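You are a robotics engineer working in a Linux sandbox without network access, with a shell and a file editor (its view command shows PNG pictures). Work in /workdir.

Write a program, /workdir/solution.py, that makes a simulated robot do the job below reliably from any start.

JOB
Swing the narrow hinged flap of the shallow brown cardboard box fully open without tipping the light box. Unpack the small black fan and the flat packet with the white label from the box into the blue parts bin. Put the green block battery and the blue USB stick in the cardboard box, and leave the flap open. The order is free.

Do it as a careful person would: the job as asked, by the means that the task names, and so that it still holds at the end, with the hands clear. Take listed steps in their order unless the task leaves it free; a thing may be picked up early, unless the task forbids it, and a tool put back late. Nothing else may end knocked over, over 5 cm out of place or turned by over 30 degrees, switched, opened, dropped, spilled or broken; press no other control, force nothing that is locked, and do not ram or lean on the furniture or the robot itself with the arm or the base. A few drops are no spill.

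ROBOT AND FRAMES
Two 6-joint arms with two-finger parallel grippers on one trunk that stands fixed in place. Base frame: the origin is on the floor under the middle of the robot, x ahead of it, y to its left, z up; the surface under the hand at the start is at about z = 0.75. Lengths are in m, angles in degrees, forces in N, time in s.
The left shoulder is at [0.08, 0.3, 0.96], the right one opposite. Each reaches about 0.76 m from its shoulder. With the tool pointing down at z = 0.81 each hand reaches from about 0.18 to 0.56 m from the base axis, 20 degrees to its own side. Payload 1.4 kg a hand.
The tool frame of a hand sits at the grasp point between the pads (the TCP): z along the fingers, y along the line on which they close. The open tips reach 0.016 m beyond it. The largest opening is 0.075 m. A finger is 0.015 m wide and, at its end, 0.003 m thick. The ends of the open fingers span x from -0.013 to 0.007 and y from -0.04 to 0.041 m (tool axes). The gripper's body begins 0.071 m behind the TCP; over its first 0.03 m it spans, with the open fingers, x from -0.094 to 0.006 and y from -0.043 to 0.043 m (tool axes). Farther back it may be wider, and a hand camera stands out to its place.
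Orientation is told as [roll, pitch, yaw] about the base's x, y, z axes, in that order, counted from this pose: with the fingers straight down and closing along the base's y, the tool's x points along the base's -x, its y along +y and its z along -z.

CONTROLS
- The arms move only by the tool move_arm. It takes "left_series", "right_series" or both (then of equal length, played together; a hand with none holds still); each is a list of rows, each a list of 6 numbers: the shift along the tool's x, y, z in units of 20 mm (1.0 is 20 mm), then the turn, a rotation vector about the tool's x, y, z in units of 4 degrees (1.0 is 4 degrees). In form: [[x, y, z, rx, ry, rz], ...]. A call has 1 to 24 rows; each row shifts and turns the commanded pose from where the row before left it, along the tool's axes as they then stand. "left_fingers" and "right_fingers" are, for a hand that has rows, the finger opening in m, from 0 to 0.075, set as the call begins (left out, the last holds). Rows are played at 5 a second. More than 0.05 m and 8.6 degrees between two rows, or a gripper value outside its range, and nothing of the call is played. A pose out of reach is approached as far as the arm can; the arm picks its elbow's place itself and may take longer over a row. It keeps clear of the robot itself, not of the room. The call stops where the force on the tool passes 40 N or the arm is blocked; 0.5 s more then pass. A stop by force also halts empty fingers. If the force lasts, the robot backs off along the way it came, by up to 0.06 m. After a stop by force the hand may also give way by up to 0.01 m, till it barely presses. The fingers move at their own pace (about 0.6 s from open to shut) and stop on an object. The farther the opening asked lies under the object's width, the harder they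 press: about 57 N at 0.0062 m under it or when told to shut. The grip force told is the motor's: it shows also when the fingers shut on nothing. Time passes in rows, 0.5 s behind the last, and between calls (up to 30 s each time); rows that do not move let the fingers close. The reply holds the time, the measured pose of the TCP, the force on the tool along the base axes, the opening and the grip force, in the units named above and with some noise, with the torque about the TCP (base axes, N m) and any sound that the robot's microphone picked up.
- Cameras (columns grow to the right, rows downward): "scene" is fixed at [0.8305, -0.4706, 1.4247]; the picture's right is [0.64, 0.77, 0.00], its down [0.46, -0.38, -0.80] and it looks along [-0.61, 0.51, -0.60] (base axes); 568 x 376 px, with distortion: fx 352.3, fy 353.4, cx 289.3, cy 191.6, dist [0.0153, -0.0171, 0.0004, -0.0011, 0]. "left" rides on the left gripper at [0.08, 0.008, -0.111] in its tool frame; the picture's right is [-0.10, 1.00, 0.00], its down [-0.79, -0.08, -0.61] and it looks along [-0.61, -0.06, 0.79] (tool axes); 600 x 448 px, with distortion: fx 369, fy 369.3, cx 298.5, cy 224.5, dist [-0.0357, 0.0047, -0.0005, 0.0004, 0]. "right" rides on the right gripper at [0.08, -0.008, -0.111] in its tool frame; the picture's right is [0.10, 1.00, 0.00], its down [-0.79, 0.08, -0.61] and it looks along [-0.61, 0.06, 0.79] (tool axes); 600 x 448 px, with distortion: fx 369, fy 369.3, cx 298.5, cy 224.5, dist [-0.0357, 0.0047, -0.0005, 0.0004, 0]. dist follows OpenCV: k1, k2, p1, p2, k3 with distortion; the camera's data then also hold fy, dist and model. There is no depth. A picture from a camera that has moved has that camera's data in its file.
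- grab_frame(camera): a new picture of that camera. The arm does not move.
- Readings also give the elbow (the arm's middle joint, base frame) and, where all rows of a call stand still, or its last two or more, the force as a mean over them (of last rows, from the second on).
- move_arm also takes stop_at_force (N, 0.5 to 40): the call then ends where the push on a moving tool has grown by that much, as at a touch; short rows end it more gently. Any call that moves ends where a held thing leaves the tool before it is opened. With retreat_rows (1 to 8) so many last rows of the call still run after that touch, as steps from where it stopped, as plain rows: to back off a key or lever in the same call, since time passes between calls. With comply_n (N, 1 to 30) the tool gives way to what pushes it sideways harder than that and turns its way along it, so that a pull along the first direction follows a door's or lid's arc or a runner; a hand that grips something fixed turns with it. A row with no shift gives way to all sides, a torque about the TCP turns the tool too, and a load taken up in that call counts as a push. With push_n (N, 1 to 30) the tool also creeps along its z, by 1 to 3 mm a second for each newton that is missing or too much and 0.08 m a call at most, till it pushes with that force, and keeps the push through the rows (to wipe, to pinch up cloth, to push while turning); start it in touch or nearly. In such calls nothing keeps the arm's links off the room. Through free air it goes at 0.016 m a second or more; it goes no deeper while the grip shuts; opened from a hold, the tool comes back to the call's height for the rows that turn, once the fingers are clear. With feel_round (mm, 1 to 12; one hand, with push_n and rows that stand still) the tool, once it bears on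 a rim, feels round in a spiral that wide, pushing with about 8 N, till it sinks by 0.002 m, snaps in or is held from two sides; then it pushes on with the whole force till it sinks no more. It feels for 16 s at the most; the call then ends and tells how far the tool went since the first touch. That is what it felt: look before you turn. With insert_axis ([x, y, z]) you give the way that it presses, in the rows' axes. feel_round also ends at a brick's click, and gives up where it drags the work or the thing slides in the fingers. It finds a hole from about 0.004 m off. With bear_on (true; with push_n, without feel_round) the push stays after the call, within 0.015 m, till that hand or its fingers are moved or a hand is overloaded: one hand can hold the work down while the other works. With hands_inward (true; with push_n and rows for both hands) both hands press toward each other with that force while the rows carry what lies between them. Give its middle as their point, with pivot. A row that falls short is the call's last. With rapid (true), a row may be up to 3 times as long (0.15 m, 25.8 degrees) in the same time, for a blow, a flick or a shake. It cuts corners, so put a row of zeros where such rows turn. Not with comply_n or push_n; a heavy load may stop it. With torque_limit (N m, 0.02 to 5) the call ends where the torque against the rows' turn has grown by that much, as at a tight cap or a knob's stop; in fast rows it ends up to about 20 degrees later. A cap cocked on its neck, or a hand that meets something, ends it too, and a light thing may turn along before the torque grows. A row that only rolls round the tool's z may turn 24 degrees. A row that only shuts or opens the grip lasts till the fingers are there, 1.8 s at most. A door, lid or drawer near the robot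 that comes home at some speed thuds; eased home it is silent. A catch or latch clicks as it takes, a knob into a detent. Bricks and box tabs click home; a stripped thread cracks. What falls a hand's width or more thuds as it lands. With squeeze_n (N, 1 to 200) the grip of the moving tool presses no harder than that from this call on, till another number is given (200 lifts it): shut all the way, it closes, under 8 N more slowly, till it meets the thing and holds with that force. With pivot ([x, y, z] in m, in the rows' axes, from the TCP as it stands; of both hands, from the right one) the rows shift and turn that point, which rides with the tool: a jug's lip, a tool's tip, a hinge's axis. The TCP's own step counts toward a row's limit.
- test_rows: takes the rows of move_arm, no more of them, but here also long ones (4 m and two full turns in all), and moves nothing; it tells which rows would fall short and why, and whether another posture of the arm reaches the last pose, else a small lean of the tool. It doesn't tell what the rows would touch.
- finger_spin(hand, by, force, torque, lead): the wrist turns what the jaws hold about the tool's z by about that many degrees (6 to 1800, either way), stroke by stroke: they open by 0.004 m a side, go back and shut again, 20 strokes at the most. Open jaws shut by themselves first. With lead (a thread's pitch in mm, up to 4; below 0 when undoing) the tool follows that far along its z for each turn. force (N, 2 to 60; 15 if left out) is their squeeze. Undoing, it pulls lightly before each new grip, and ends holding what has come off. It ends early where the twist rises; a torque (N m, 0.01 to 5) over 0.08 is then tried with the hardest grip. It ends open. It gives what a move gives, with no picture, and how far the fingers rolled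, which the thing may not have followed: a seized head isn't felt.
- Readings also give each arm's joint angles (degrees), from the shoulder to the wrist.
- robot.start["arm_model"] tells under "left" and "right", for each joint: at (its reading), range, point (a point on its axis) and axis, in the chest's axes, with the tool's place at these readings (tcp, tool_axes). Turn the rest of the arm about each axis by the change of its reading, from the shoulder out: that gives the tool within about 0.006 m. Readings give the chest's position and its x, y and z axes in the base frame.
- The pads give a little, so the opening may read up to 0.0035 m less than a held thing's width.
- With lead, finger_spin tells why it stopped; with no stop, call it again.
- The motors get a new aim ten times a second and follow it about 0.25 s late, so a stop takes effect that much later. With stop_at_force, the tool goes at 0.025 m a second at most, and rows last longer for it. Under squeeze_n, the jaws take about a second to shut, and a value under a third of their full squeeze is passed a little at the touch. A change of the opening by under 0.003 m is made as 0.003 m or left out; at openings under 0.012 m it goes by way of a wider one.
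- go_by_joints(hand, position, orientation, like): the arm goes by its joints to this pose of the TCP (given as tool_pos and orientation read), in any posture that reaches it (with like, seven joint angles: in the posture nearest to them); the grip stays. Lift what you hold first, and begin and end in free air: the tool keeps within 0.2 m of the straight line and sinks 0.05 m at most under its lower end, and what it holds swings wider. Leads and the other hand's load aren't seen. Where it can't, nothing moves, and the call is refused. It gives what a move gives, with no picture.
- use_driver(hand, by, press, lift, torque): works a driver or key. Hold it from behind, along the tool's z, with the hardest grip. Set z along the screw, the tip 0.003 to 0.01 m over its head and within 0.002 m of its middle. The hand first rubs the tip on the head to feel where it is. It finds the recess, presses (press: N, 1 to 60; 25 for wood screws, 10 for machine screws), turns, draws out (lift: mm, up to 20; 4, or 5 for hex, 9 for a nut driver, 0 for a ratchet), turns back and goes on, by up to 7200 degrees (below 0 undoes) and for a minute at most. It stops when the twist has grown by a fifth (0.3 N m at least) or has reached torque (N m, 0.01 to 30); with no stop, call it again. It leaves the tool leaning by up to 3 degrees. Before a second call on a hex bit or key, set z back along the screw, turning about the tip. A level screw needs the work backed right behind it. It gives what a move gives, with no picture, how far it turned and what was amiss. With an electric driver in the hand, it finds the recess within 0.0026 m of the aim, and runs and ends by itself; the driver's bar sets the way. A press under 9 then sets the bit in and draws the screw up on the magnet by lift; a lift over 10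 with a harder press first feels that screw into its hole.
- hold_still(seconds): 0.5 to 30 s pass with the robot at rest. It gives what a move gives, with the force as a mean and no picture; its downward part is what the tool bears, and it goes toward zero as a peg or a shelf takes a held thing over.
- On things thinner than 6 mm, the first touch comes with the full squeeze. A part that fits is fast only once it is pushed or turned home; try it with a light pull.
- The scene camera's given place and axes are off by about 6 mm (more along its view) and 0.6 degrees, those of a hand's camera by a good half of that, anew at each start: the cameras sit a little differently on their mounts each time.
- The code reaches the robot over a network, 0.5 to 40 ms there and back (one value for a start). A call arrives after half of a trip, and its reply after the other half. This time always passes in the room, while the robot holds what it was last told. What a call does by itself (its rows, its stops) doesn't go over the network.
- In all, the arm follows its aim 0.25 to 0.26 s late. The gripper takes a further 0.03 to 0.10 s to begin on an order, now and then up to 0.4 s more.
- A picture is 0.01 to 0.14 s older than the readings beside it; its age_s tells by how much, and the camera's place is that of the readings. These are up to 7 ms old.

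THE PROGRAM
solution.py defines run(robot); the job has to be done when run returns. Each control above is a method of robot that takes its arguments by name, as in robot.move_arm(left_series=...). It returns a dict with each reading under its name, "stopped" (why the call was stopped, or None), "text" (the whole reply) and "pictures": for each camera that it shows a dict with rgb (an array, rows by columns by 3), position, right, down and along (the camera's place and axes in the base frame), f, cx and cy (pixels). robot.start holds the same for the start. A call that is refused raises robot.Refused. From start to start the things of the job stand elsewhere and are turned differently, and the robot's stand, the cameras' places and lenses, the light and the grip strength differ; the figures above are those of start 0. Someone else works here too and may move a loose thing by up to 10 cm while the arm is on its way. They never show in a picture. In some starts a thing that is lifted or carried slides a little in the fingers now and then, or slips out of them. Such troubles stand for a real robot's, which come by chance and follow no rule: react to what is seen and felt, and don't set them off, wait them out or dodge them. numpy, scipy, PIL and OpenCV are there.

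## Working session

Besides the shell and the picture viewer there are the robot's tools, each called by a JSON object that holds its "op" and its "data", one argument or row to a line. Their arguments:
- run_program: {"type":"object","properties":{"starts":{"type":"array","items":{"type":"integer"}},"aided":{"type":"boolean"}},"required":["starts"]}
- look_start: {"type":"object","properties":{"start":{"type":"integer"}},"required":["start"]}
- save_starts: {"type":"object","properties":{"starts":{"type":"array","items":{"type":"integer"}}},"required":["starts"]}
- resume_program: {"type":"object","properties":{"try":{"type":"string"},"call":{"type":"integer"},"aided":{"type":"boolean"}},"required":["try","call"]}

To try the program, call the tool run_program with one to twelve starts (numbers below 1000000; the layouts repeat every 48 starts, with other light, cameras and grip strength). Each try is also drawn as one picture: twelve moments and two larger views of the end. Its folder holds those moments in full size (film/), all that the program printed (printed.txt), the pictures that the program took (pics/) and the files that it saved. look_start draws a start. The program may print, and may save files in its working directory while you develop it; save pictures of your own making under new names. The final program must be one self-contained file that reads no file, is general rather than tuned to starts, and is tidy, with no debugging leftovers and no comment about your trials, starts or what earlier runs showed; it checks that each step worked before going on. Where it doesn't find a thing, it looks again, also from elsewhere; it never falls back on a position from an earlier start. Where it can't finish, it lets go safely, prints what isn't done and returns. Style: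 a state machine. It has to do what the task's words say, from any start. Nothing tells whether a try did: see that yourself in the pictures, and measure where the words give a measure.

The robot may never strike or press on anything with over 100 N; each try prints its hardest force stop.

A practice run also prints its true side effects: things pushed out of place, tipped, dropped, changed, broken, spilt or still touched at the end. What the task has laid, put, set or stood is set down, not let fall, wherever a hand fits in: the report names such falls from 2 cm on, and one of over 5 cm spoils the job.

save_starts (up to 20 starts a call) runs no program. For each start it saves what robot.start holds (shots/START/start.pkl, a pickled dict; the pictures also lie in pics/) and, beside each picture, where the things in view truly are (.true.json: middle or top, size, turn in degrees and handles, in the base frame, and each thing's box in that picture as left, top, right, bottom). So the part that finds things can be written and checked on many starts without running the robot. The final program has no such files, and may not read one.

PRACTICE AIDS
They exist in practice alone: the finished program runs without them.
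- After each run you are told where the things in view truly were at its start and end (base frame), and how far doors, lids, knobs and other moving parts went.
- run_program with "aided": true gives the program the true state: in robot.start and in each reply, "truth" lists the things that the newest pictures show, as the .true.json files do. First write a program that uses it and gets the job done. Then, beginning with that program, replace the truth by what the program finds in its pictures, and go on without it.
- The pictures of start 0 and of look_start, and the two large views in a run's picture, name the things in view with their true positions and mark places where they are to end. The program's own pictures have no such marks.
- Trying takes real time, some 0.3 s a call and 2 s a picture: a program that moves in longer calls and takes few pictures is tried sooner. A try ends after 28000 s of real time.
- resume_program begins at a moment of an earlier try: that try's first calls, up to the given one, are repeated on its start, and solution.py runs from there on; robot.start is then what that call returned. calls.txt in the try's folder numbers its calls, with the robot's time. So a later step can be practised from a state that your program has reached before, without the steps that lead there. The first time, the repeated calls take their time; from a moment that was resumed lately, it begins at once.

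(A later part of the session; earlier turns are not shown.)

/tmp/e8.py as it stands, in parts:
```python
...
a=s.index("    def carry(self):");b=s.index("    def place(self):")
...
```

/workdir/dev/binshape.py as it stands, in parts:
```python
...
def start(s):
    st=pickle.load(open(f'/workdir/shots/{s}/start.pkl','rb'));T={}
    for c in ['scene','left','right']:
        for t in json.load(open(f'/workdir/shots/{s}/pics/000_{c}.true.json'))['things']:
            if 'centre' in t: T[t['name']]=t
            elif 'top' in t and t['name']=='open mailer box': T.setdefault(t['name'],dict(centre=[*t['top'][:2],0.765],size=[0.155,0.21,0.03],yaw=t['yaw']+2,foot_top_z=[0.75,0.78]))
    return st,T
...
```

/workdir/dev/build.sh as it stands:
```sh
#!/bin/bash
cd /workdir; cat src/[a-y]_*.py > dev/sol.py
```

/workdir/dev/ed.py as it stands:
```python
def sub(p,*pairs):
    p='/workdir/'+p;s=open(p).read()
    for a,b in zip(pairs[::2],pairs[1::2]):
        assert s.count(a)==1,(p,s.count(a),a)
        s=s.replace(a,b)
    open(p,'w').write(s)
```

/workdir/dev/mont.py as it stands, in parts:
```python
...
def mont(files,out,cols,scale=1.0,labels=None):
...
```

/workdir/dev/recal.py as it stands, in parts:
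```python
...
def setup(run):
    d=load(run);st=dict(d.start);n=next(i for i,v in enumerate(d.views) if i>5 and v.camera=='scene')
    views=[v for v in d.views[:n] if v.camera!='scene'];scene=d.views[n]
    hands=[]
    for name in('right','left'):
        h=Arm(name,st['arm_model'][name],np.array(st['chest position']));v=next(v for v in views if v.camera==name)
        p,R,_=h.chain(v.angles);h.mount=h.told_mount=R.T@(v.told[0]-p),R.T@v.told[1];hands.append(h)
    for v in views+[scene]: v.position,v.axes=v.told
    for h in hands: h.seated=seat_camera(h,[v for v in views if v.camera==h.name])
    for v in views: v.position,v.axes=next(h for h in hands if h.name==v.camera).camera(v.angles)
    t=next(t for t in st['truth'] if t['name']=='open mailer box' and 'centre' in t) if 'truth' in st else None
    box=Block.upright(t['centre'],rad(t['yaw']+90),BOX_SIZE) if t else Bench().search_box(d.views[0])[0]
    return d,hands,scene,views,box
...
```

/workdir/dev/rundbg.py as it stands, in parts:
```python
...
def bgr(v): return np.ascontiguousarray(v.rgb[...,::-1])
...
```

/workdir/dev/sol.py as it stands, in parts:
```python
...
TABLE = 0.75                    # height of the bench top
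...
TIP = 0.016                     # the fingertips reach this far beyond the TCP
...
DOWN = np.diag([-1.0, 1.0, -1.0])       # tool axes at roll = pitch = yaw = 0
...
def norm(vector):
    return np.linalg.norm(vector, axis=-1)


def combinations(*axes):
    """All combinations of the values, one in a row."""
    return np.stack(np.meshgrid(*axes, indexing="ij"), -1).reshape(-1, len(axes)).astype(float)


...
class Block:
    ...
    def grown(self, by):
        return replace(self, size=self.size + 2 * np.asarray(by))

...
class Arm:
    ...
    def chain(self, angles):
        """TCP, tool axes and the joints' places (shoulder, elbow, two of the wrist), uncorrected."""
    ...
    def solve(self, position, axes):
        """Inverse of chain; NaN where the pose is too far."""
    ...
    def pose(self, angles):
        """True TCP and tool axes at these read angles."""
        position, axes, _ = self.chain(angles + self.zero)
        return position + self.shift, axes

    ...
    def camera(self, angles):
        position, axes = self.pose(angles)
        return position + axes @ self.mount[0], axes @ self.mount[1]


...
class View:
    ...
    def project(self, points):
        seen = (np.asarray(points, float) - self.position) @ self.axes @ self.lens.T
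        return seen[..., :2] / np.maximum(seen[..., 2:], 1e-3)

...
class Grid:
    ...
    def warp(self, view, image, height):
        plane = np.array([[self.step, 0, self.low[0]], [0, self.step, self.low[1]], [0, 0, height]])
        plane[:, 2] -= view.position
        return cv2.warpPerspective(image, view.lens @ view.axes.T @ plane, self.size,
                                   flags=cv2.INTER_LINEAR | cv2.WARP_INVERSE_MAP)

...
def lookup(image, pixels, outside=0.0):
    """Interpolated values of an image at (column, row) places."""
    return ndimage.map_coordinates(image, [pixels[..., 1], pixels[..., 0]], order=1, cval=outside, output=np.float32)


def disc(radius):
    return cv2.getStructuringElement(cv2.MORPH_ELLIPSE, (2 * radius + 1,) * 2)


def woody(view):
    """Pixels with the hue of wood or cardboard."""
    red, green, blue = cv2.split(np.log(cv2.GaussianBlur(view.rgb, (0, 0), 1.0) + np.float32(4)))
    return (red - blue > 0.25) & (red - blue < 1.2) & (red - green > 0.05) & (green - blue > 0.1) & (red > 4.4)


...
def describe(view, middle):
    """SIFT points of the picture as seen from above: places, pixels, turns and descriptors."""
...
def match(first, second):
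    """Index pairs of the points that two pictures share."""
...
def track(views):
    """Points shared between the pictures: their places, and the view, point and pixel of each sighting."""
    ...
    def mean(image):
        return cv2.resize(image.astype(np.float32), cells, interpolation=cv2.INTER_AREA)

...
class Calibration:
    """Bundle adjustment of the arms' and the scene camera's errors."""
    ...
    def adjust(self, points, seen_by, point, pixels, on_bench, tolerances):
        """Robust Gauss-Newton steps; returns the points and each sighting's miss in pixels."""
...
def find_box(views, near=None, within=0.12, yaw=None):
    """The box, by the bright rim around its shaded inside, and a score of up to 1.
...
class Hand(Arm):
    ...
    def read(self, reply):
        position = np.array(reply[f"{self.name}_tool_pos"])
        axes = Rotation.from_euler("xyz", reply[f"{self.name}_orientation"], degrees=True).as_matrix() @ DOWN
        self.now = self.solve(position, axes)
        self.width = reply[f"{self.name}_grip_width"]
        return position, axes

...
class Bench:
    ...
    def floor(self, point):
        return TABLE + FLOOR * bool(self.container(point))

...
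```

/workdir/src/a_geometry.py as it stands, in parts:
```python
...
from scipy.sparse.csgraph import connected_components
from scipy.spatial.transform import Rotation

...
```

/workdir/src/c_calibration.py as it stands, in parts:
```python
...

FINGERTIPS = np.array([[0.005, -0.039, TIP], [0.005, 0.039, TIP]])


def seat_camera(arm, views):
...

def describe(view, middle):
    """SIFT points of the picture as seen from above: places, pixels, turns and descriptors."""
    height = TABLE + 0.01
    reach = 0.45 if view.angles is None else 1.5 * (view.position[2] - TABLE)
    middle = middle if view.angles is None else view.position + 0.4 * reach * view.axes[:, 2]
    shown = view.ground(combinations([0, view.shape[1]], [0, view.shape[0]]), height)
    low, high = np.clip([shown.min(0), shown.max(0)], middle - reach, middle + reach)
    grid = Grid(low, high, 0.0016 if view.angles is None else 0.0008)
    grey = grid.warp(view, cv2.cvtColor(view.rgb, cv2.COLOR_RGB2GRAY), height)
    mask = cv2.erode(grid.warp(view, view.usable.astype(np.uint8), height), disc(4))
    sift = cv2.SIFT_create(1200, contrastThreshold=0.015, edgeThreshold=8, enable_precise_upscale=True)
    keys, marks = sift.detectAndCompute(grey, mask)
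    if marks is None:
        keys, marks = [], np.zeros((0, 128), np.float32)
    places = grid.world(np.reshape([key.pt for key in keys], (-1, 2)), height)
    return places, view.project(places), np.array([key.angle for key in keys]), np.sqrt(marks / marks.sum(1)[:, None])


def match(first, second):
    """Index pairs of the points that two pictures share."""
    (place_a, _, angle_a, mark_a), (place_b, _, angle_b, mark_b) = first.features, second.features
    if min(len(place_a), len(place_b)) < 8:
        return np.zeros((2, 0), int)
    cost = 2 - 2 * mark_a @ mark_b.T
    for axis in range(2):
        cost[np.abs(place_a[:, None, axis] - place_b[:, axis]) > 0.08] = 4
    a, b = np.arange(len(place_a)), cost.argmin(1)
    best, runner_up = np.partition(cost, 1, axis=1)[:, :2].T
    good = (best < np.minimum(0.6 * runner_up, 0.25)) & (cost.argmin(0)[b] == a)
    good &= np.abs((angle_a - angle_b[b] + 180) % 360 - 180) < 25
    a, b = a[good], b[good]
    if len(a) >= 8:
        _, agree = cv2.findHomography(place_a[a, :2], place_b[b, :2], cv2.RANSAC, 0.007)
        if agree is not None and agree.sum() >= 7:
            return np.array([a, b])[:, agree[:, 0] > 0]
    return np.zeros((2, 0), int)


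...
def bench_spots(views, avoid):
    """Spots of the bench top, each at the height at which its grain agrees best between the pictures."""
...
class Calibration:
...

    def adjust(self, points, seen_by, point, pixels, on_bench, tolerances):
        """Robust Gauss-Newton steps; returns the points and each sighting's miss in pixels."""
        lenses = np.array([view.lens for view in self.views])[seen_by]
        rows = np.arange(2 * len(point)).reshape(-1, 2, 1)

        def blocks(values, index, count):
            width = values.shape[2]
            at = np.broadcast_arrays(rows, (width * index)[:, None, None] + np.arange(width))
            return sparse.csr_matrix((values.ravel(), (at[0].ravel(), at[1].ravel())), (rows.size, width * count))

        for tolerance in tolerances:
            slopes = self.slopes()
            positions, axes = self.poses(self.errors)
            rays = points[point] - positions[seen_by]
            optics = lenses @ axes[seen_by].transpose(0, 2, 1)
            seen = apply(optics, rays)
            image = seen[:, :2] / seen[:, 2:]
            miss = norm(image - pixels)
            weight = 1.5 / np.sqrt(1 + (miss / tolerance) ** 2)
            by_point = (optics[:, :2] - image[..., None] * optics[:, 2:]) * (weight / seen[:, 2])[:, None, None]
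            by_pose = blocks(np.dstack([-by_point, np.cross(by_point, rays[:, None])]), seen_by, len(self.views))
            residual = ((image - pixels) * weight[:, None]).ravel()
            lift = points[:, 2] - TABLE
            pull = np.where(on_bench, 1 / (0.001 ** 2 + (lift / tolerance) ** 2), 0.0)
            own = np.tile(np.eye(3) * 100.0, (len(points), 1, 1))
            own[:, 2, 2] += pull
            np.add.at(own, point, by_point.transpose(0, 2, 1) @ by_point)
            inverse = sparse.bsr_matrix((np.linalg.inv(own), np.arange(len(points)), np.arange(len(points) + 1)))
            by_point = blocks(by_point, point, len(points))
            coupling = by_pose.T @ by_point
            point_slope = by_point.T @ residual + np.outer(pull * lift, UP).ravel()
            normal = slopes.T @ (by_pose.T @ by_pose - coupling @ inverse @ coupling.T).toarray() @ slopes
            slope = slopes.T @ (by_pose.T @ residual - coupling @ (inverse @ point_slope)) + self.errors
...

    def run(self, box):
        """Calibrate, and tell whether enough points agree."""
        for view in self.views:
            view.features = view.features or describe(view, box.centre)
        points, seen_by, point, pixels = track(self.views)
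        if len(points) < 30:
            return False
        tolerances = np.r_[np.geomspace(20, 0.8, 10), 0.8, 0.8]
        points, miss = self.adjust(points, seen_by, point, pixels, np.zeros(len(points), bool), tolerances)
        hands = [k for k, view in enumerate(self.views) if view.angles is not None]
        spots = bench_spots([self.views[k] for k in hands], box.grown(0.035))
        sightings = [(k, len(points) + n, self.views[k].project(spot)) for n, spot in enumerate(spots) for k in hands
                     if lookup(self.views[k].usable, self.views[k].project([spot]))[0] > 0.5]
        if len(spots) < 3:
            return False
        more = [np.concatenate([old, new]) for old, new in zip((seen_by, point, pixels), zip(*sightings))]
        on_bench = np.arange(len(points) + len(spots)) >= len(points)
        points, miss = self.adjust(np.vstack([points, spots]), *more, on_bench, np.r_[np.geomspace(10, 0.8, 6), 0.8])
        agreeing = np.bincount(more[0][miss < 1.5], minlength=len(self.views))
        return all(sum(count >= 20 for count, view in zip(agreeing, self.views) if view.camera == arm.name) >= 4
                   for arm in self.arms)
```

```bash
cd /workdir && export OMP_NUM_THREADS=1 && cat > /tmp/t2.py <<'E'
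import sys;sys.path.insert(0,'/workdir/dev')
from recal import *
d,hands,scene,views,box=setup('024_start54')
C=Calibration(hands,[scene]+views)
for v in C.views: v.features=describe(v,box.centre)
points,seen_by,point,pixels=track(C.views)
points,miss=C.adjust(points,seen_by,point,pixels,np.zeros(len(points),bool),np.r_[np.geomspace(20,0.8,10),0.8,0.8])
ims=[]
for k in (9,10,11,12,13,14):
    im=bgr(C.views[k])
    for p,px,m in zip(point[seen_by==k],pixels[seen_by==k],miss[seen_by==k]):
        z=points[p,2]-TABLE;c=(0,0,255) if z<-0.3 else (0,255,0) if z<0.03 else (255,0,0)
        cv2.circle(im,tuple(np.int32(px)),3 if m<1.5 else 6,c,1)
    ims.append(im)
mont(ims,'/workdir/v/a.png',3,1,list(range(9,15)))
E
python /tmp/t2.py
```

```text
(no output)
```

View /workdir/v/a.png

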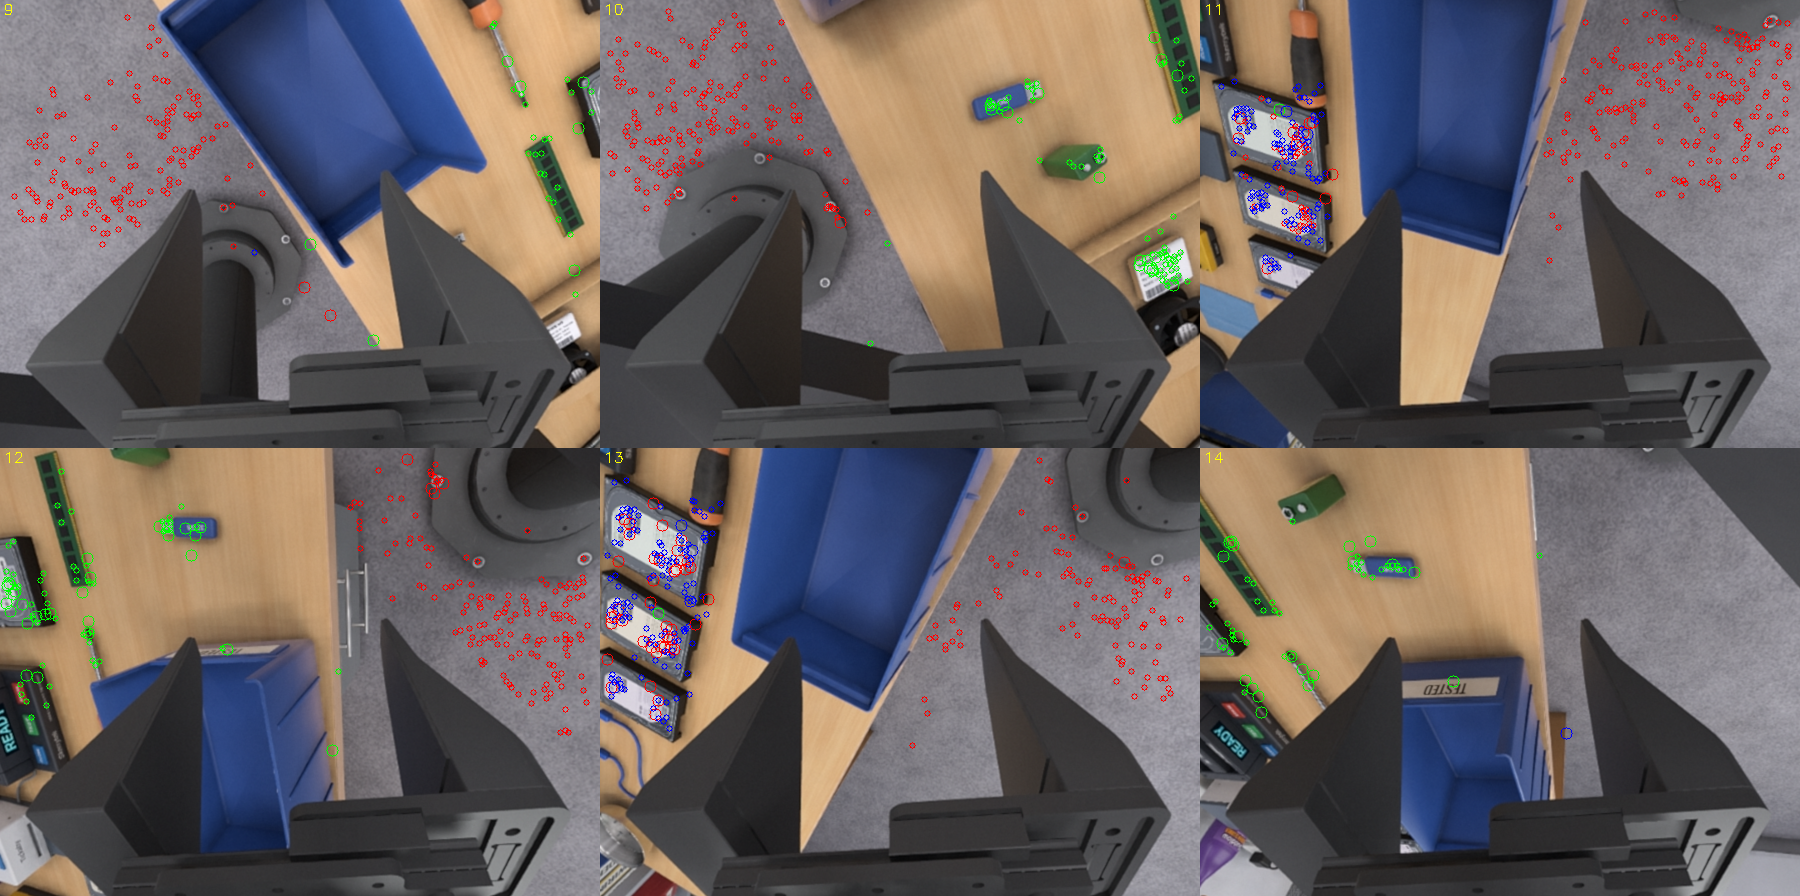

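```bash
cd /workdir && export OMP_NUM_THREADS=1 && cat > /tmp/t3.py <<'E'
import sys;sys.path.insert(0,'/workdir/dev')
from recal import *
import sol
d,hands,scene,views,box=setup('024_start54')
A=[scene]+views
for v in A: v.features=describe(v,box.centre)
for i,j in itertools.combinations(range(len(A)),2):
    a,b=match(A[i],A[j])
    if len(a):
        dd=(A[i].features[0][a]-A[j].features[0][b])[:,:2]
        if norm(dd).mean()>0.035: print(i,j,A[i].camera[0],A[j].camera[0],len(a),(dd.mean(0)*1000).round(),'at',A[i].features[0][a].mean(0)[:2].round(2))
E
python /tmp/t3.py
```

```text
2 14 r l 9 [ 10. -35.] at [ 0.53 -0.32]
4 10 r l 25 [-20.  31.] at [ 0.29 -0.42]
5 9 r l 12 [-38.   9.] at [ 0.5  -0.28]
5 11 r l 50 [56. 47.] at [ 0.85 -0.02]
5 12 r l 13 [ 1. -4.] at [ 0.5  -0.21]
5 13 r l 50 [-20. -45.] at [ 0.83 -0.03]
6 9 r l 12 [-35.  -4.] at [ 0.42 -0.29]
6 15 r l 22 [-34.  -9.] at [ 0.54 -0.36]
9 11 l l 139 [73. 59.] at [0.38 0.13]
9 13 l l 65 [60. 41.] at [0.36 0.11]
9 14 l l 12 [  9. -32.] at [ 0.49 -0.29]
10 11 l l 103 [-43. -47.] at [ 0.26 -0.02]
10 12 l l 119 [ 31. -36.] at [ 0.27 -0.05]
10 13 l l 51 [-50. -64.] at [ 0.25 -0.03]
10 15 l l 48 [ 72. -40.] at [ 0.28 -0.08]
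11 12 l l 82 [74.  8.] at [0.3  0.04]
12 15 l l 55 [ 38. -10.] at [ 0.27 -0.09]
```

```bash
cd /workdir && export OMP_NUM_THREADS=1 && ls runs | tr '\n' ' '; du -sh runs; df -h . | tail -1; python - <<'E'
import sys; sys.path.insert(0,'dev')
from ed import sub
import shutil; shutil.copytree('src','src_bak_1540')
sub('src/c_calibration.py', '''    mask = cv2.erode(grid.warp(view, view.usable.astype(np.uint8), height), disc(4))
''', '''    mask = cv2.erode(grid.warp(view, (view.usable & bench_top(view)).astype(np.uint8), height), disc(4))
''', '''def describe(view, middle):''', '''def bench_top(view):
    """The pixels that show the bench and what lies on it, and not the floor."""
    wood = cv2.morphologyEx(np.uint8(woody(view) & view.usable), cv2.MORPH_OPEN, disc(4))
    mask = np.zeros(view.shape, np.uint8)
    if wood.any():
        cv2.fillConvexPoly(mask, cv2.convexHull(cv2.findNonZero(wood)), 1)
    return mask > 0


def describe(view, middle):''',
'''    for axis in range(2):
        cost[np.abs(place_a[:, None, axis] - place_b[:, axis]) > 0.08] = 4
''', '''    apart = distance_matrix(place_a, place_b)
    cost[apart > 0.22] = 4          # twins within this distance rule each other out
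''',
'''    good = (best < np.minimum(0.6 * runner_up, 0.25)) & (cost.argmin(0)[b] == a)
''', '''    good = (best < np.minimum(0.6 * runner_up, 0.25)) & (cost.argmin(0)[b] == a) & (apart[a, b] < 0.085)
''')
sub('src/a_geometry.py','from scipy.spatial.transform import Rotation','from scipy.spatial import distance_matrix\nfrom scipy.spatial.transform import Rotation')
E
sed -i 's/from scipy.spatial import distance_matrix/from scipy.spatial.distance import cdist/' src/a_geometry.py; sed -i 's/distance_matrix(/cdist(/' src/c_calibration.py; dev/build.sh; python dev/recal.py 024_start54 | cut -c1-200; python /tmp/t3.py
```

```text
004_start3 005_start0 006_start1 006_start12 007_start43 008_start0 009_start0 010_start1 011_start1 012_start1 012_start4 012_start5 013_start5 014_start5 015_start11 015_start2 015_start3 015_start4 015_start5 015_start6 016_start13 016_start3 016_start4 016_start6 017_start3 017_start47 017_start7 017_start8 017_start9 018_start14 018_start15 018_start16 018_start17 018_start18 018_start8 019_start10 019_start20 019_start21 019_start23 019_start25 019_start29 020_start22 020_start24 020_start26 020_start27 020_start28 020_start30 020_start31 020_start32 021_start22 021_start24 021_start26 021_start27 021_start32 022_start33 022_start35 022_start36 022_start37 022_start38 022_start39 022_start40 022_start46 023_start38 023_start41 023_start42 023_start44 023_start45 023_start59 023_start61 023_start62 024_start50 024_start51 024_start54 024_start58 024_start69 024_start73 024_start78 024_start95 4.0G	runs
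/dev/vda        252G  5.6G   76G   7% /
[True, True] [array([ 1.1,  1.8, -0.1]), array([-0.1,  3.7,  0.3])]
576 [ 30 131  84 160 185  88 140  95 150  32  90 114  91 119  57  52]
20.0 med 9.27 in 0.38 z [-0.328 -0.125 -0.016  0.199  0.312] r [-1.3  4.4  2.9 -7.  -0.3 -3.2] [0.1 9.6 6.3] | l [-0.1  1.3 -0.8  2.1  3.5  4.4] [-1.3 -9.8 -1.9]
14.0 med 2.84 in 0.11 z [-0.56  -0.044 -0.014  0.197  0.263] r [ 1.2  3.8  2.4 -6.4 -0.4 -2.2] [-2.9  5.8 -0.9] | l [-0.8  2.4  1.7 -1.4  3.5  2.1] [ 2.1 -7.9  2.8]
9.8 med 0.74 in 0.74 z [-0.819 -0.045 -0.02   0.148  0.204] r [ 3.9  5.   2.1 -6.2 -0.8 -1. ] [ -4.6   4.  -12.7] | l [-1.   4.9  3.9 -4.5  3.3 -0.2] [ 5.2 -6.6 18.4]
6.8 med 0.75 in 0.70 z [-1.151 -0.048 -0.023  0.17   0.207] r [ 3.3  5.9  2.3 -6.8 -0.7 -1.3] [ -1.4   5.5 -11.2] | l [ 0.   5.6  1.9 -3.1  2.9  1.5] [ 1.3 -5.7 14.3]
4.8 med 0.51 in 0.83 z [-1.293 -0.05  -0.024  0.148  0.197] r [ 3.6  6.3  2.7 -7.4 -0.8 -1. ] [-1.6  6.7 -9.6] | l [-0.1  5.4  2.7 -3.4  3.   1.4] [ 1.  -7.2 13.6]
3.3 med 0.50 in 0.87 z [-1.425 -0.052 -0.026  0.143  0.195] r [ 3.6  6.6  2.7 -7.5 -0.8 -0.9] [-1.4  7.4 -9.6] | l [ 0.   5.4  2.7 -3.4  2.9  1.6] [ 1.1 -7.6 13.1]
2.3 med 0.43 in 0.88 z [-1.524 -0.052 -0.026  0.142  0.194] r [ 3.6  6.6  2.6 -7.3 -0.8 -0.9] [ -1.4   7.6 -10.3] | l [ 0.1  5.6  2.5 -3.2  2.9  1.7] [ 1.1 -7.7 13.2]
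1.6 med 0.42 in 0.88 z [-1.588 -0.052 -0.025  0.141  0.193] r [ 3.5  6.7  2.3 -6.9 -0.8 -1. ] [ -1.3   8.  -10.8] | l [ 0.1  5.7  2.1 -2.8  2.8  1.8] [ 1.1 -8.1 13.4]
1.1 med 0.42 in 0.88 z [-1.623 -0.051 -0.024  0.139  0.192] r [ 3.4  6.8  2.  -6.5 -0.8 -1. ] [ -1.2   8.6 -11.1] | l [ 0.1  5.8  1.5 -2.1  2.8  1.9] [ 1.2 -8.8 13.4]
0.8 med 0.40 in 0.87 z [-1.641 -0.049 -0.022  0.134  0.19 ] r [ 3.2  7.   1.5 -5.8 -0.8 -1. ] [ -1.2   9.9 -11.4] | l [ 0.1  5.9  0.6 -1.   2.9  2. ] [  1.3 -10.1  13.1]
0.8 med 0.39 in 0.85 z [-1.652 -0.05  -0.021  0.13   0.188] r [ 3.1  7.   1.1 -5.4 -0.7 -1.1] [ -1.4  11.1 -11.4] | l [ 0.1  6.  -0.1 -0.2  2.9  2.1] [  1.4 -11.3  12.9]
0.8 med 0.37 in 0.83 z [-1.659 -0.048 -0.019  0.126  0.185] r [ 3.   6.9  1.  -5.2 -0.7 -1.2] [ -1.6  11.6 -11.2] | l [ 0.1  6.  -0.5  0.2  3.   2.2] [  1.4 -11.9  12.6]
4 [-19. -18. -18.  12.]
4 10 r l 25 [-21.  28.] at [ 0.29 -0.42]
5 9 r l 10 [-41.   6.] at [ 0.52 -0.29]
5 11 r l 34 [56. 47.] at [ 0.85 -0.02]
5 12 r l 8 [-42. -18.] at [ 0.61 -0.31]
5 13 r l 42 [-21. -44.] at [ 0.83 -0.04]
6 9 r l 11 [-30.  12.] at [ 0.49 -0.32]
```

```bash
cd /workdir && export OMP_NUM_THREADS=1 && cat > /tmp/t4.py <<'E'
import sys;sys.path.insert(0,'/workdir/dev')
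from recal import *
d,hands,scene,views,box=setup('024_start54')
A=[scene]+views;ims=[]
for k in (5,11,13): A[k].features=describe(A[k],box.centre)
for i,j in((5,11),(5,13),(11,13)):
    a,b=match(A[i],A[j]);im=np.hstack([bgr(A[i]),bgr(A[j])]);print(i,j,len(a),(A[i].features[0][a]-A[j].features[0][b]).mean(0))
    for p,q in list(zip(A[i].features[1][a],A[j].features[1][b]))[::4]: cv2.line(im,tuple(np.int32(p)),tuple(np.int32(q+[600,0])),(0,0,255),1)
    ims.append(im)
mont(ims,'/workdir/v/a.png',1,1,['5-11','5-13','11-13'])
E
python /tmp/t4.py
```

```text
5 11 34 [0.05642916 0.0470175  0.        ]
5 13 42 [-0.02149395 -0.04395707  0.        ]
11 13 93 [-0.0011764   0.00140337  0.        ]
```

View /workdir/v/a.png

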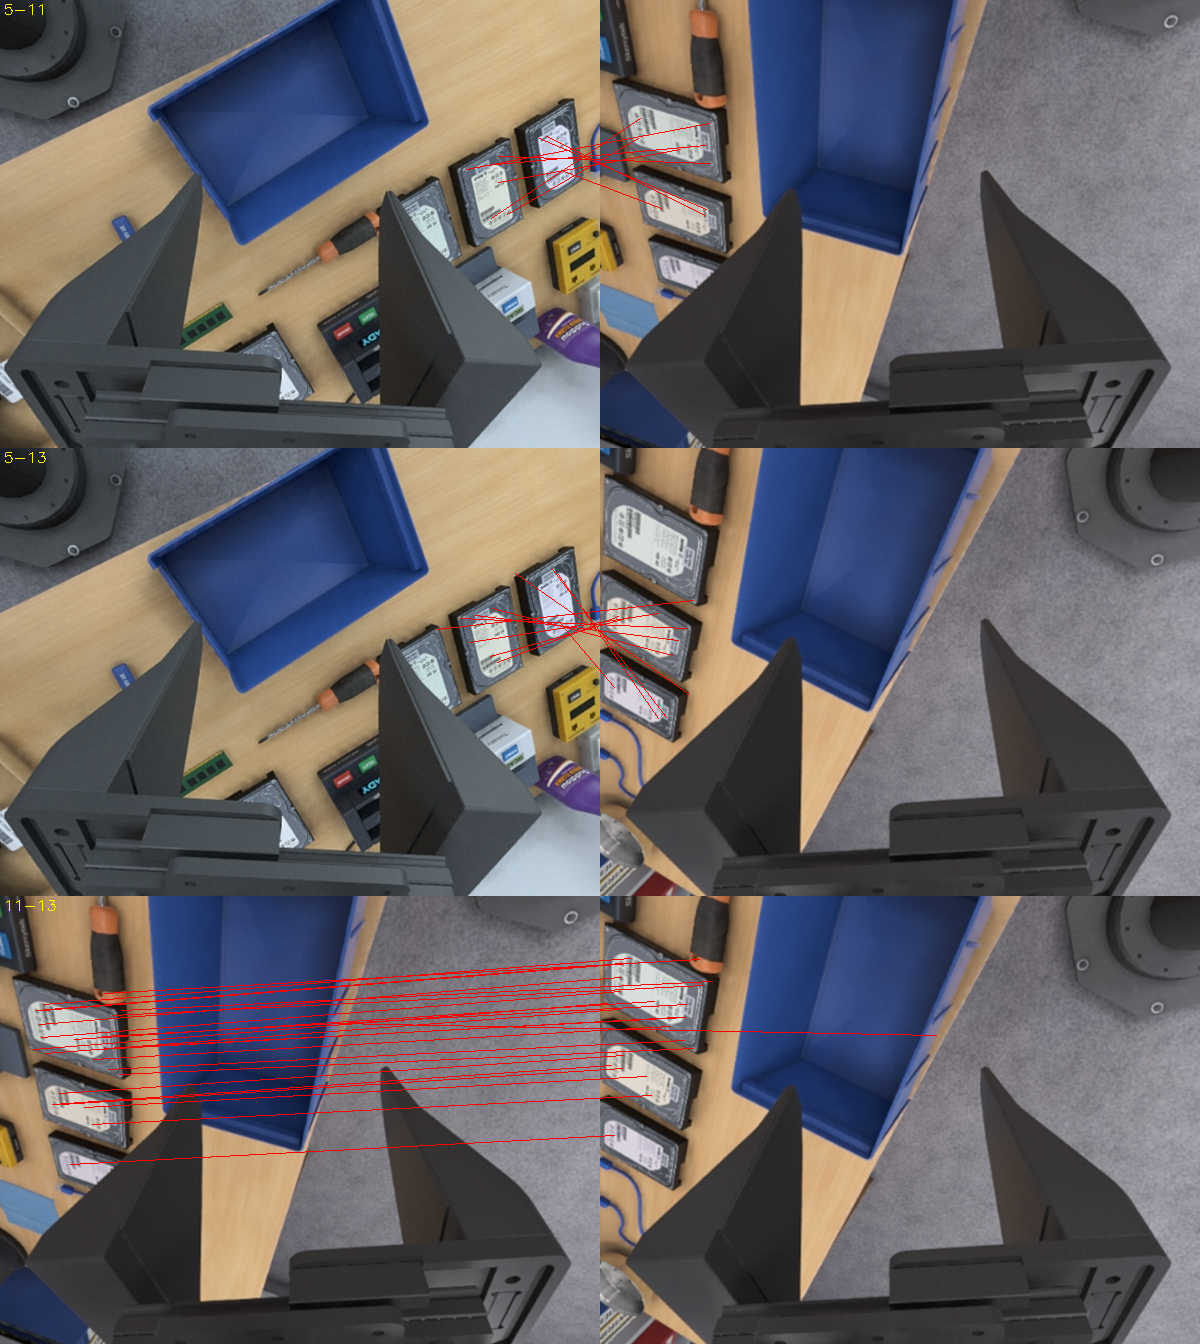

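```bash
cd /workdir && export OMP_NUM_THREADS=1 && python - <<'E'
import sys; sys.path.insert(0,'dev')
from ed import sub
sub('src/c_calibration.py', '''            weight = 1.5 / np.sqrt(1 + (miss / tolerance) ** 2)
''', '''            weight = 1.2 / np.hypot(tolerance, miss)
''', '''            lift = points[:, 2] - TABLE
            pull = np.where(on_bench, 1 / (0.001 ** 2 + (lift / tolerance) ** 2), 0.0)
''', '''            lift = points[:, 2] - np.where(on_bench, TABLE, LEVEL)
            pull = np.where(on_bench, 1 / (0.001 ** 2 + (lift / tolerance) ** 2), 1 / 0.02 ** 2)
''', '''    height = TABLE + 0.01
    reach''', '''    height = LEVEL
    reach''', '''FINGERTIPS = np.array([[0.005, -0.039, TIP], [0.005, 0.039, TIP]])
''', '''FINGERTIPS = np.array([[0.005, -0.039, TIP], [0.005, 0.039, TIP]])
LEVEL = TABLE + 0.012           # the usual height of marks on the things that lie on the bench
''')
E
dev/build.sh; python dev/recal.py 024_start54 | cut -c1-200
```

```text
[True, True] [array([ 1.1,  1.8, -0.1]), array([-0.1,  3.7,  0.3])]
610 [ 25 117  73 160 186 100 153  86 145  23  99 148  90 146  57  52]
20.0 med 7.71 in 0.40 z [0.001 0.01  0.012 0.014 0.017] r [-0.2  1.6 -1.1 -1.  -0.1 -2.9] [-1.5  0.7 -0.6] | l [-1.  -0.2 -0.2  0.8  2.7  2.9] [-0.1 -0.7  0.2]
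14.0 med 2.23 in 0.33 z [-0.001  0.008  0.012  0.015  0.022] r [ 0.2  1.2 -0.9 -1.4  0.1 -3.5] [-1.9  0.8 -0.5] | l [-0.8  0.3 -0.3  0.5  3.   3.5] [ 0.7 -1.7  0.1]
9.8 med 1.50 in 0.50 z [-0.005  0.007  0.012  0.016  0.028] r [ 0.7  0.7 -0.6 -1.8  0.1 -3.7] [-2.   0.9 -0.4] | l [-0.5  0.6 -0.4  0.4  3.1  3.6] [ 1.2 -2.   0.1]
6.8 med 1.04 in 0.64 z [-0.01   0.005  0.012  0.016  0.033] r [ 1.   0.5 -0.5 -1.9  0.1 -3.7] [-1.7  1.2 -0.2] | l [-0.3  0.7 -0.5  0.5  3.1  3.6] [ 1.1 -2.1  0.1]
4.8 med 0.72 in 0.80 z [-0.014  0.004  0.012  0.016  0.039] r [ 1.2  0.5 -0.5 -2.   0.1 -3.6] [-1.3  1.7  0.2] | l [-0.1  0.8 -0.5  0.4  3.1  3.7] [ 1.  -2.3  0.1]
3.3 med 0.53 in 0.86 z [-0.017  0.002  0.013  0.017  0.043] r [ 1.2  0.6 -0.5 -2.1  0.1 -3.6] [-1.   2.2  0.5] | l [-0.   0.9 -0.5  0.3  3.2  3.8] [ 0.9 -2.6  0.1]
2.3 med 0.41 in 0.88 z [-0.018  0.001  0.013  0.019  0.046] r [ 1.2  0.7 -0.5 -2.1  0.1 -3.6] [-0.9  2.7  0.8] | l [ 0.   0.9 -0.4  0.2  3.2  3.9] [ 0.9 -2.9  0.2]
1.6 med 0.34 in 0.90 z [-0.021 -0.     0.013  0.02   0.047] r [ 1.1  0.8 -0.6 -2.2  0.1 -3.6] [-0.9  3.   1. ] | l [ 0.   0.9 -0.2  0.   3.2  4. ] [ 0.9 -3.3  0.4]
1.1 med 0.28 in 0.91 z [-0.023 -0.001  0.013  0.022  0.047] r [ 1.1  0.9 -0.5 -2.2  0.1 -3.7] [-1.   3.3  1.3] | l [ 0.1  0.9 -0.1 -0.1  3.2  4. ] [ 0.9 -3.6  0.6]
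0.8 med 0.23 in 0.92 z [-0.025 -0.001  0.013  0.022  0.047] r [ 1.   0.9 -0.5 -2.3  0.1 -3.7] [-1.   3.5  1.5] | l [ 0.1  0.9  0.1 -0.2  3.2  4. ] [ 0.9 -3.8  0.7]
0.8 med 0.20 in 0.92 z [-0.027 -0.001  0.013  0.022  0.046] r [ 1.   0.9 -0.5 -2.3  0.1 -3.7] [-1.1  3.6  1.5] | l [ 0.   0.9  0.1 -0.2  3.2  4. ] [ 0.9 -3.9  0.7]
0.8 med 0.20 in 0.92 z [-0.028 -0.001  0.013  0.022  0.046] r [ 1.   0.9 -0.4 -2.3  0.1 -3.7] [-1.1  3.6  1.5] | l [ 0.   0.9  0.1 -0.2  3.2  4. ] [ 0.9 -3.9  0.7]
29 [-7. -6. -6. -6. -5. -5. -4. -4. -4. -4. -4. -4. -3. -3. -3. -3. -3. -2.
 -2. -2. -2. -2. -1. -1. -1. -1. -0.  0.  1.]
```

```bash
cd /workdir && export OMP_NUM_THREADS=1 && python - <<'E'
import sys,re; sys.path.insert(0,'dev')
from ed import sub
s=open('src/c_calibration.py').read()
i=s.index('    def run(self, box):')
s=s[:i]+'''    def run(self, box):
        """Calibrate, and tell whether the result can be trusted."""
        for view in self.views:
            view.features = describe(view, box.centre)
        points, *sightings = track(self.views)
        if len(points) < 30:
            return False
        # Held near the bench at first, no point can explain a false match away by its depth.
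        points, miss = self.adjust(points, *sightings, LEVEL, 0.02, np.r_[np.geomspace(20, 0.8, 10), 0.8])
        hands = [k for k, view in enumerate(self.views) if view.angles is not None]
        spots = bench_spots([self.views[k] for k in hands], box.grown(0.035))
        if len(spots) < 3:
            return False
        more = [(k, len(points) + n, self.views[k].project(spot)) for n, spot in enumerate(spots) for k in hands
                if lookup(self.views[k].usable, self.views[k].project([spot]))[0] > 0.5]
        sightings = [np.concatenate([old[miss < 2], new]) for old, new in zip(sightings, zip(*more))]
        play = np.r_[np.full(len(points), np.inf), np.full(len(spots), 0.001)]
        _, miss = self.adjust(np.vstack([points, spots]), *sightings, TABLE, play, np.r_[np.geomspace(4, 0.8, 5), 0.8, 0.8])
        agreeing = np.bincount(sightings[0][miss < 1.5], minlength=len(self.views))
        self.agreeing, self.nspots = agreeing, spots[:, 2]
        return np.abs(self.errors[:12 * len(self.arms)]).max() < 6 and all(
            sum(count >= 20 for count, view in zip(agreeing, self.views) if view.camera == arm.name) >= 4
            for arm in self.arms)


'''
open('src/c_calibration.py','w').write(s)
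sub('src/c_calibration.py','''    def adjust(self, points, seen_by, point, pixels, on_bench, tolerances):
        """Robust Gauss-Newton steps; returns the points and each sighting's miss in pixels."""
''','''    def adjust(self, points, seen_by, point, pixels, level, spread, tolerances):
        """Robust Gauss-Newton steps, with the points spread about a level; returns them and each miss in pixels."""
''','''            lift = points[:, 2] - np.where(on_bench, TABLE, LEVEL)
            pull = np.where(on_bench, 1 / (0.001 ** 2 + (lift / tolerance) ** 2), 1 / 0.02 ** 2)
''','''            lift = points[:, 2] - level
            pull = 1 / (spread ** 2 + (lift / tolerance) ** 2)
''')
E
dev/build.sh; cat > dev/calreg.py <<'E'
import sys,glob;sys.path.insert(0,'/workdir/dev')
from recal import *
for run in sys.argv[1:]:
    try: d,hands,scene,views,box=setup(run)
    except Exception as e: print(run,'skip',repr(e)[:50]);continue
    t=time.process_time();C=Calibration(hands,[scene]+views);ok=C.run(box);t=time.process_time()-t
    o=''
    for h in hands:
        A=[]
        for kw,r in d.moves:
            if h.name+'_series' in kw and r[h.name+'_tool_pos'][2]<0.80:
                A.append(h.solve(np.array(r[h.name+'_tool_pos']),Rotation.from_euler('xyz',r[h.name+'_orientation'],degrees=True).as_matrix()@DOWN))
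        if not A: o+=' %s    -    '%h.name[0];continue
        A=np.array(A);new=h.pose(A)[0];old=h.chain(A+d.hands[h.name][0])[0]+d.hands[h.name][1];dz=(new-old)[:,2]*1000
        o+=' %s dz%5.1f..%4.1f xy%4.1f'%(h.name[0],dz.min(),dz.max(),norm((new-old)[:,:2]).max()*1000)
    b,sc=find_box([v for v in views if v.camera=='right'],box.centre)
    ag=getattr(C,'agreeing',np.zeros(len(C.views),int));good=[sum(c>=20 for c,v in zip(ag,C.views) if v.camera==n) for n in('scene','right','left')]
    print(run,'ok' if ok else 'BAD',o,'box %.2f e%2.0f'%(sc,norm((b.centre-box.centre)[:2])*1000),'max%.1f'%np.abs(C.errors[:24]).max(),good,ag.sum(),'sp%d %.0f'%(len(getattr(C,'nspots',[])),np.median(getattr(C,'nspots',[0.75]))*1000-750),'%.0fs'%t,flush=True)
E
R=$(ls runs | grep -E '^0(19|20|22|23|24)_'); echo $R | wc -w; echo $R | xargs -n 19 -P 2 python dev/calreg.py > /tmp/calreg.txt 2>&1; sort /tmp/calreg.txt
```

```text
38
019_start10 skip StopIteration()
019_start20 ok  r dz -1.3..-1.0 xy 1.7 l dz -0.7.. 0.1 xy 2.5 box 0.62 e 4 max1.2 [np.int64(1), np.int64(8), np.int64(7)] 1573 sp32 -3 13s
019_start21 ok  r dz -2.2..-1.0 xy 0.7 l    -     box 0.60 e18 max1.8 [np.int64(1), np.int64(7), np.int64(6)] 911 sp23 -3 10s
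019_start23 ok  r dz -0.4.. 0.3 xy 1.2 l    -     box 0.65 e 9 max1.1 [np.int64(1), np.int64(7), np.int64(7)] 1098 sp24 -3 10s
019_start25 ok  r dz  0.6.. 0.9 xy 0.4 l dz  0.4.. 0.5 xy 0.4 box 0.67 e17 max1.6 [np.int64(1), np.int64(8), np.int64(7)] 1425 sp26 -0 11s
019_start29 ok  r dz -3.7..-1.3 xy 1.9 l    -     box 0.52 e11 max1.0 [np.int64(1), np.int64(7), np.int64(7)] 1252 sp25 -2 11s
020_start22 ok  r dz  0.3.. 0.6 xy 0.5 l dz -0.0.. 0.2 xy 0.6 box 0.64 e11 max1.5 [np.int64(1), np.int64(8), np.int64(6)] 1618 sp27 -2 11s
020_start24 ok  r dz  0.1.. 0.3 xy 0.8 l dz  0.0.. 0.1 xy 0.5 box 0.67 e 4 max1.6 [np.int64(1), np.int64(8), np.int64(7)] 2449 sp28 -3 12s
020_start26 ok  r dz -0.3.. 0.2 xy 1.9 l dz -0.7.. 0.5 xy 1.3 box 0.66 e13 max1.5 [np.int64(1), np.int64(7), np.int64(6)] 1494 sp22 -1 12s
020_start27 ok  r dz -0.0.. 0.8 xy 0.8 l dz -0.1.. 0.3 xy 0.7 box 0.65 e 9 max1.3 [np.int64(0), np.int64(7), np.int64(5)] 1133 sp27 -3 13s
020_start28 ok  r dz  0.2.. 0.9 xy 2.4 l dz -0.1.. 0.2 xy 1.4 box 0.69 e 6 max1.3 [np.int64(1), np.int64(8), np.int64(7)] 1772 sp28 -2 13s
020_start30 ok  r dz  1.2.. 2.0 xy 1.7 l dz  0.9.. 1.8 xy 0.8 box 0.63 e16 max1.2 [np.int64(0), np.int64(8), np.int64(7)] 1280 sp28 -1 10s
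020_start31 ok  r dz  0.1.. 0.3 xy 0.9 l dz -0.7.. 0.1 xy 0.7 box 0.67 e 6 max2.2 [np.int64(1), np.int64(8), np.int64(6)] 1502 sp35 -5 11s
020_start32 ok  r dz -0.1.. 0.2 xy 1.7 l dz  0.0.. 0.2 xy 0.8 box 0.70 e 3 max1.9 [np.int64(1), np.int64(7), np.int64(7)] 1525 sp29 -4 8s
022_start33 ok  r dz  0.4.. 0.8 xy 0.7 l dz -0.2.. 0.6 xy 0.8 box 0.66 e 8 max1.0 [np.int64(1), np.int64(8), np.int64(7)] 1630 sp31 -2 10s
022_start35 ok  r dz -0.2.. 0.3 xy 1.1 l dz  0.1.. 0.6 xy 0.8 box 0.68 e 3 max1.5 [np.int64(1), np.int64(8), np.int64(7)] 1996 sp29 -3 10s
022_start36 ok  r dz  0.0.. 0.6 xy 3.0 l dz -0.4.. 0.5 xy 3.1 box 0.61 e13 max1.2 [np.int64(1), np.int64(7), np.int64(7)] 2182 sp31 -2 12s
022_start37 ok  r dz  0.4.. 1.5 xy 3.8 l dz -1.0..-0.5 xy 2.8 box 0.61 e 9 max1.4 [np.int64(1), np.int64(8), np.int64(7)] 1506 sp25 -3 10s
022_start38 ok  r dz -0.3.. 0.3 xy 3.5 l dz -5.7..-1.0 xy 7.8 box 0.68 e11 max1.3 [np.int64(1), np.int64(6), np.int64(7)] 1508 sp37 -5 12s
022_start39 ok  r dz  0.4.. 1.0 xy 0.9 l dz  1.2.. 1.5 xy 1.3 box 0.66 e 7 max1.2 [np.int64(1), np.int64(8), np.int64(7)] 1714 sp25 -4 12s
022_start40 ok  r dz  0.4.. 0.6 xy 2.1 l dz -0.8..-0.5 xy 0.9 box 0.67 e12 max2.3 [np.int64(1), np.int64(8), np.int64(6)] 1122 sp30 -2 11s
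022_start46 ok  r dz  0.8.. 1.3 xy 0.6 l dz -1.3..-0.1 xy 1.0 box 0.66 e 5 max1.0 [np.int64(1), np.int64(7), np.int64(7)] 1730 sp38 -3 9s
023_start38 ok  r dz -1.7..-1.2 xy 1.5 l dz -1.6..-0.5 xy 2.3 box 0.67 e11 max1.1 [np.int64(1), np.int64(7), np.int64(7)] 1514 sp33 -4 9s
023_start41 ok  r dz  0.4.. 0.6 xy 0.5 l dz  0.0.. 1.2 xy 1.5 box 0.66 e 7 max2.1 [np.int64(1), np.int64(8), np.int64(7)] 1439 sp25 -4 11s
023_start42 ok  r dz  0.6.. 0.7 xy 0.8 l dz -0.5..-0.2 xy 1.0 box 0.68 e 7 max1.4 [np.int64(1), np.int64(8), np.int64(7)] 1767 sp29 -5 12s
023_start44 ok  r dz  0.4.. 0.8 xy 1.9 l dz  0.7.. 1.5 xy 2.8 box 0.68 e14 max1.9 [np.int64(1), np.int64(7), np.int64(7)] 1589 sp33 -2 10s
023_start45 ok  r dz  0.3.. 0.5 xy 0.4 l dz  0.4.. 0.5 xy 1.1 box 0.67 e14 max1.8 [np.int64(1), np.int64(8), np.int64(7)] 1970 sp25 -4 13s
023_start59 ok  r dz  0.1.. 0.4 xy 1.4 l dz  0.3.. 0.7 xy 1.4 box 0.67 e12 max1.5 [np.int64(1), np.int64(7), np.int64(6)] 1287 sp25 -3 12s
023_start61 skip StopIteration()
023_start62 skip StopIteration()
024_start50 ok  r dz  1.1.. 1.4 xy 1.1 l dz  0.3.. 0.5 xy 0.7 box 0.63 e13 max1.3 [np.int64(1), np.int64(8), np.int64(7)] 1421 sp28 0 14s
024_start51 skip StopIteration()
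024_start54 ok  r    -     l    -     box 0.59 e12 max2.0 [np.int64(1), np.int64(8), np.int64(7)] 1704 sp29 -3 12s
024_start58 skip StopIteration()
024_start69 ok  r dz -1.5.. 0.4 xy 1.1 l    -     box 0.63 e16 max1.8 [np.int64(0), np.int64(7), np.int64(6)] 906 sp27 -3 10s
024_start73 ok  r dz  0.2.. 0.3 xy 2.5 l dz -1.9..-1.5 xy 2.4 box 0.66 e16 max1.8 [np.int64(1), np.int64(7), np.int64(5)] 1149 sp28 -2 10s
024_start78 ok  r dz  0.6.. 1.5 xy 1.7 l dz -0.3.. 0.0 xy 0.8 box 0.59 e15 max1.7 [np.int64(1), np.int64(8), np.int64(7)] 1446 sp28 -2 8s
024_start95 skip StopIteration()
```

```bash
cd /workdir && export OMP_NUM_THREADS=1 && sed -i "s/t=next(t for t in st\['truth'\] if t\['name'\]=='open mailer box' and 'centre' in t) if/t=next((t for t in st['truth'] if t['name']=='open mailer box' and 'centre' in t),None) if/" dev/recal.py && cat > dev/calrep.py <<'E'
import sys,glob,os;sys.path.insert(0,'/workdir/dev')
from recal import *
import sol
var=sys.argv[1]
src=open('/workdir/dev/sol.py').read()
if 'T' in var: src=src.replace('apart > 0.22','apart > 0.085')
if 'M' in var: src=src.replace('(view.usable & bench_top(view))','view.usable')
if 'O' in var: src=''.join(open(f).read() for f in sorted(glob.glob('/workdir/src_bak_1540/[a-y]_*.py')))
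S=types.ModuleType('S');sys.modules['S']=S;exec(src,S.__dict__)
out={}
for run in sys.argv[2:]:
    try: d,hands,scene,views,box=setup(run)
    except Exception as e: print(run,'skip',repr(e)[:50]);continue
    C=S.Calibration(hands,[scene]+views);ok=C.run(box)
    out[run]=dict(ok=ok,h={h.name:(h.zero,h.shift) for h in hands},ag=getattr(C,'agreeing',None),model=d.start['arm_model'],scene=(scene.position,scene.axes))
pickle.dump(out,open('/tmp/cal_%s.pkl'%var,'wb'))
E
R="022_start38 023_start38 020_start22 021_start22 020_start24 021_start24 020_start26 021_start26 020_start27 021_start27 020_start32 021_start32 017_start8 018_start8 016_start3 017_start3 015_start4 016_start4 015_start6 016_start6 024_start54 024_start69 020_start30"
(for v in O N; do python dev/calrep.py $v $R; done &) ; for v in T TM; do python dev/calrep.py $v $R; done; sleep 5; ls -la /tmp/cal_*.pkl
```

```text
017_start8 skip FileNotFoundError(2, 'No such file or directory')
017_start8 skip FileNotFoundError(2, 'No such file or directory')
017_start8 skip FileNotFoundError(2, 'No such file or directory')
017_start8 skip FileNotFoundError(2, 'No such file or directory')
-rw-r--r-- 1 agent agent 52582 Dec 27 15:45 /tmp/cal_N.pkl
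-rw-r--r-- 1 agent agent 49142 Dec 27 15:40 /tmp/cal_O.pkl
-rw-r--r-- 1 agent agent 52582 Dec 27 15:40 /tmp/cal_T.pkl
-rw-r--r-- 1 agent agent 52640 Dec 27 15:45 /tmp/cal_TM.pkl
```

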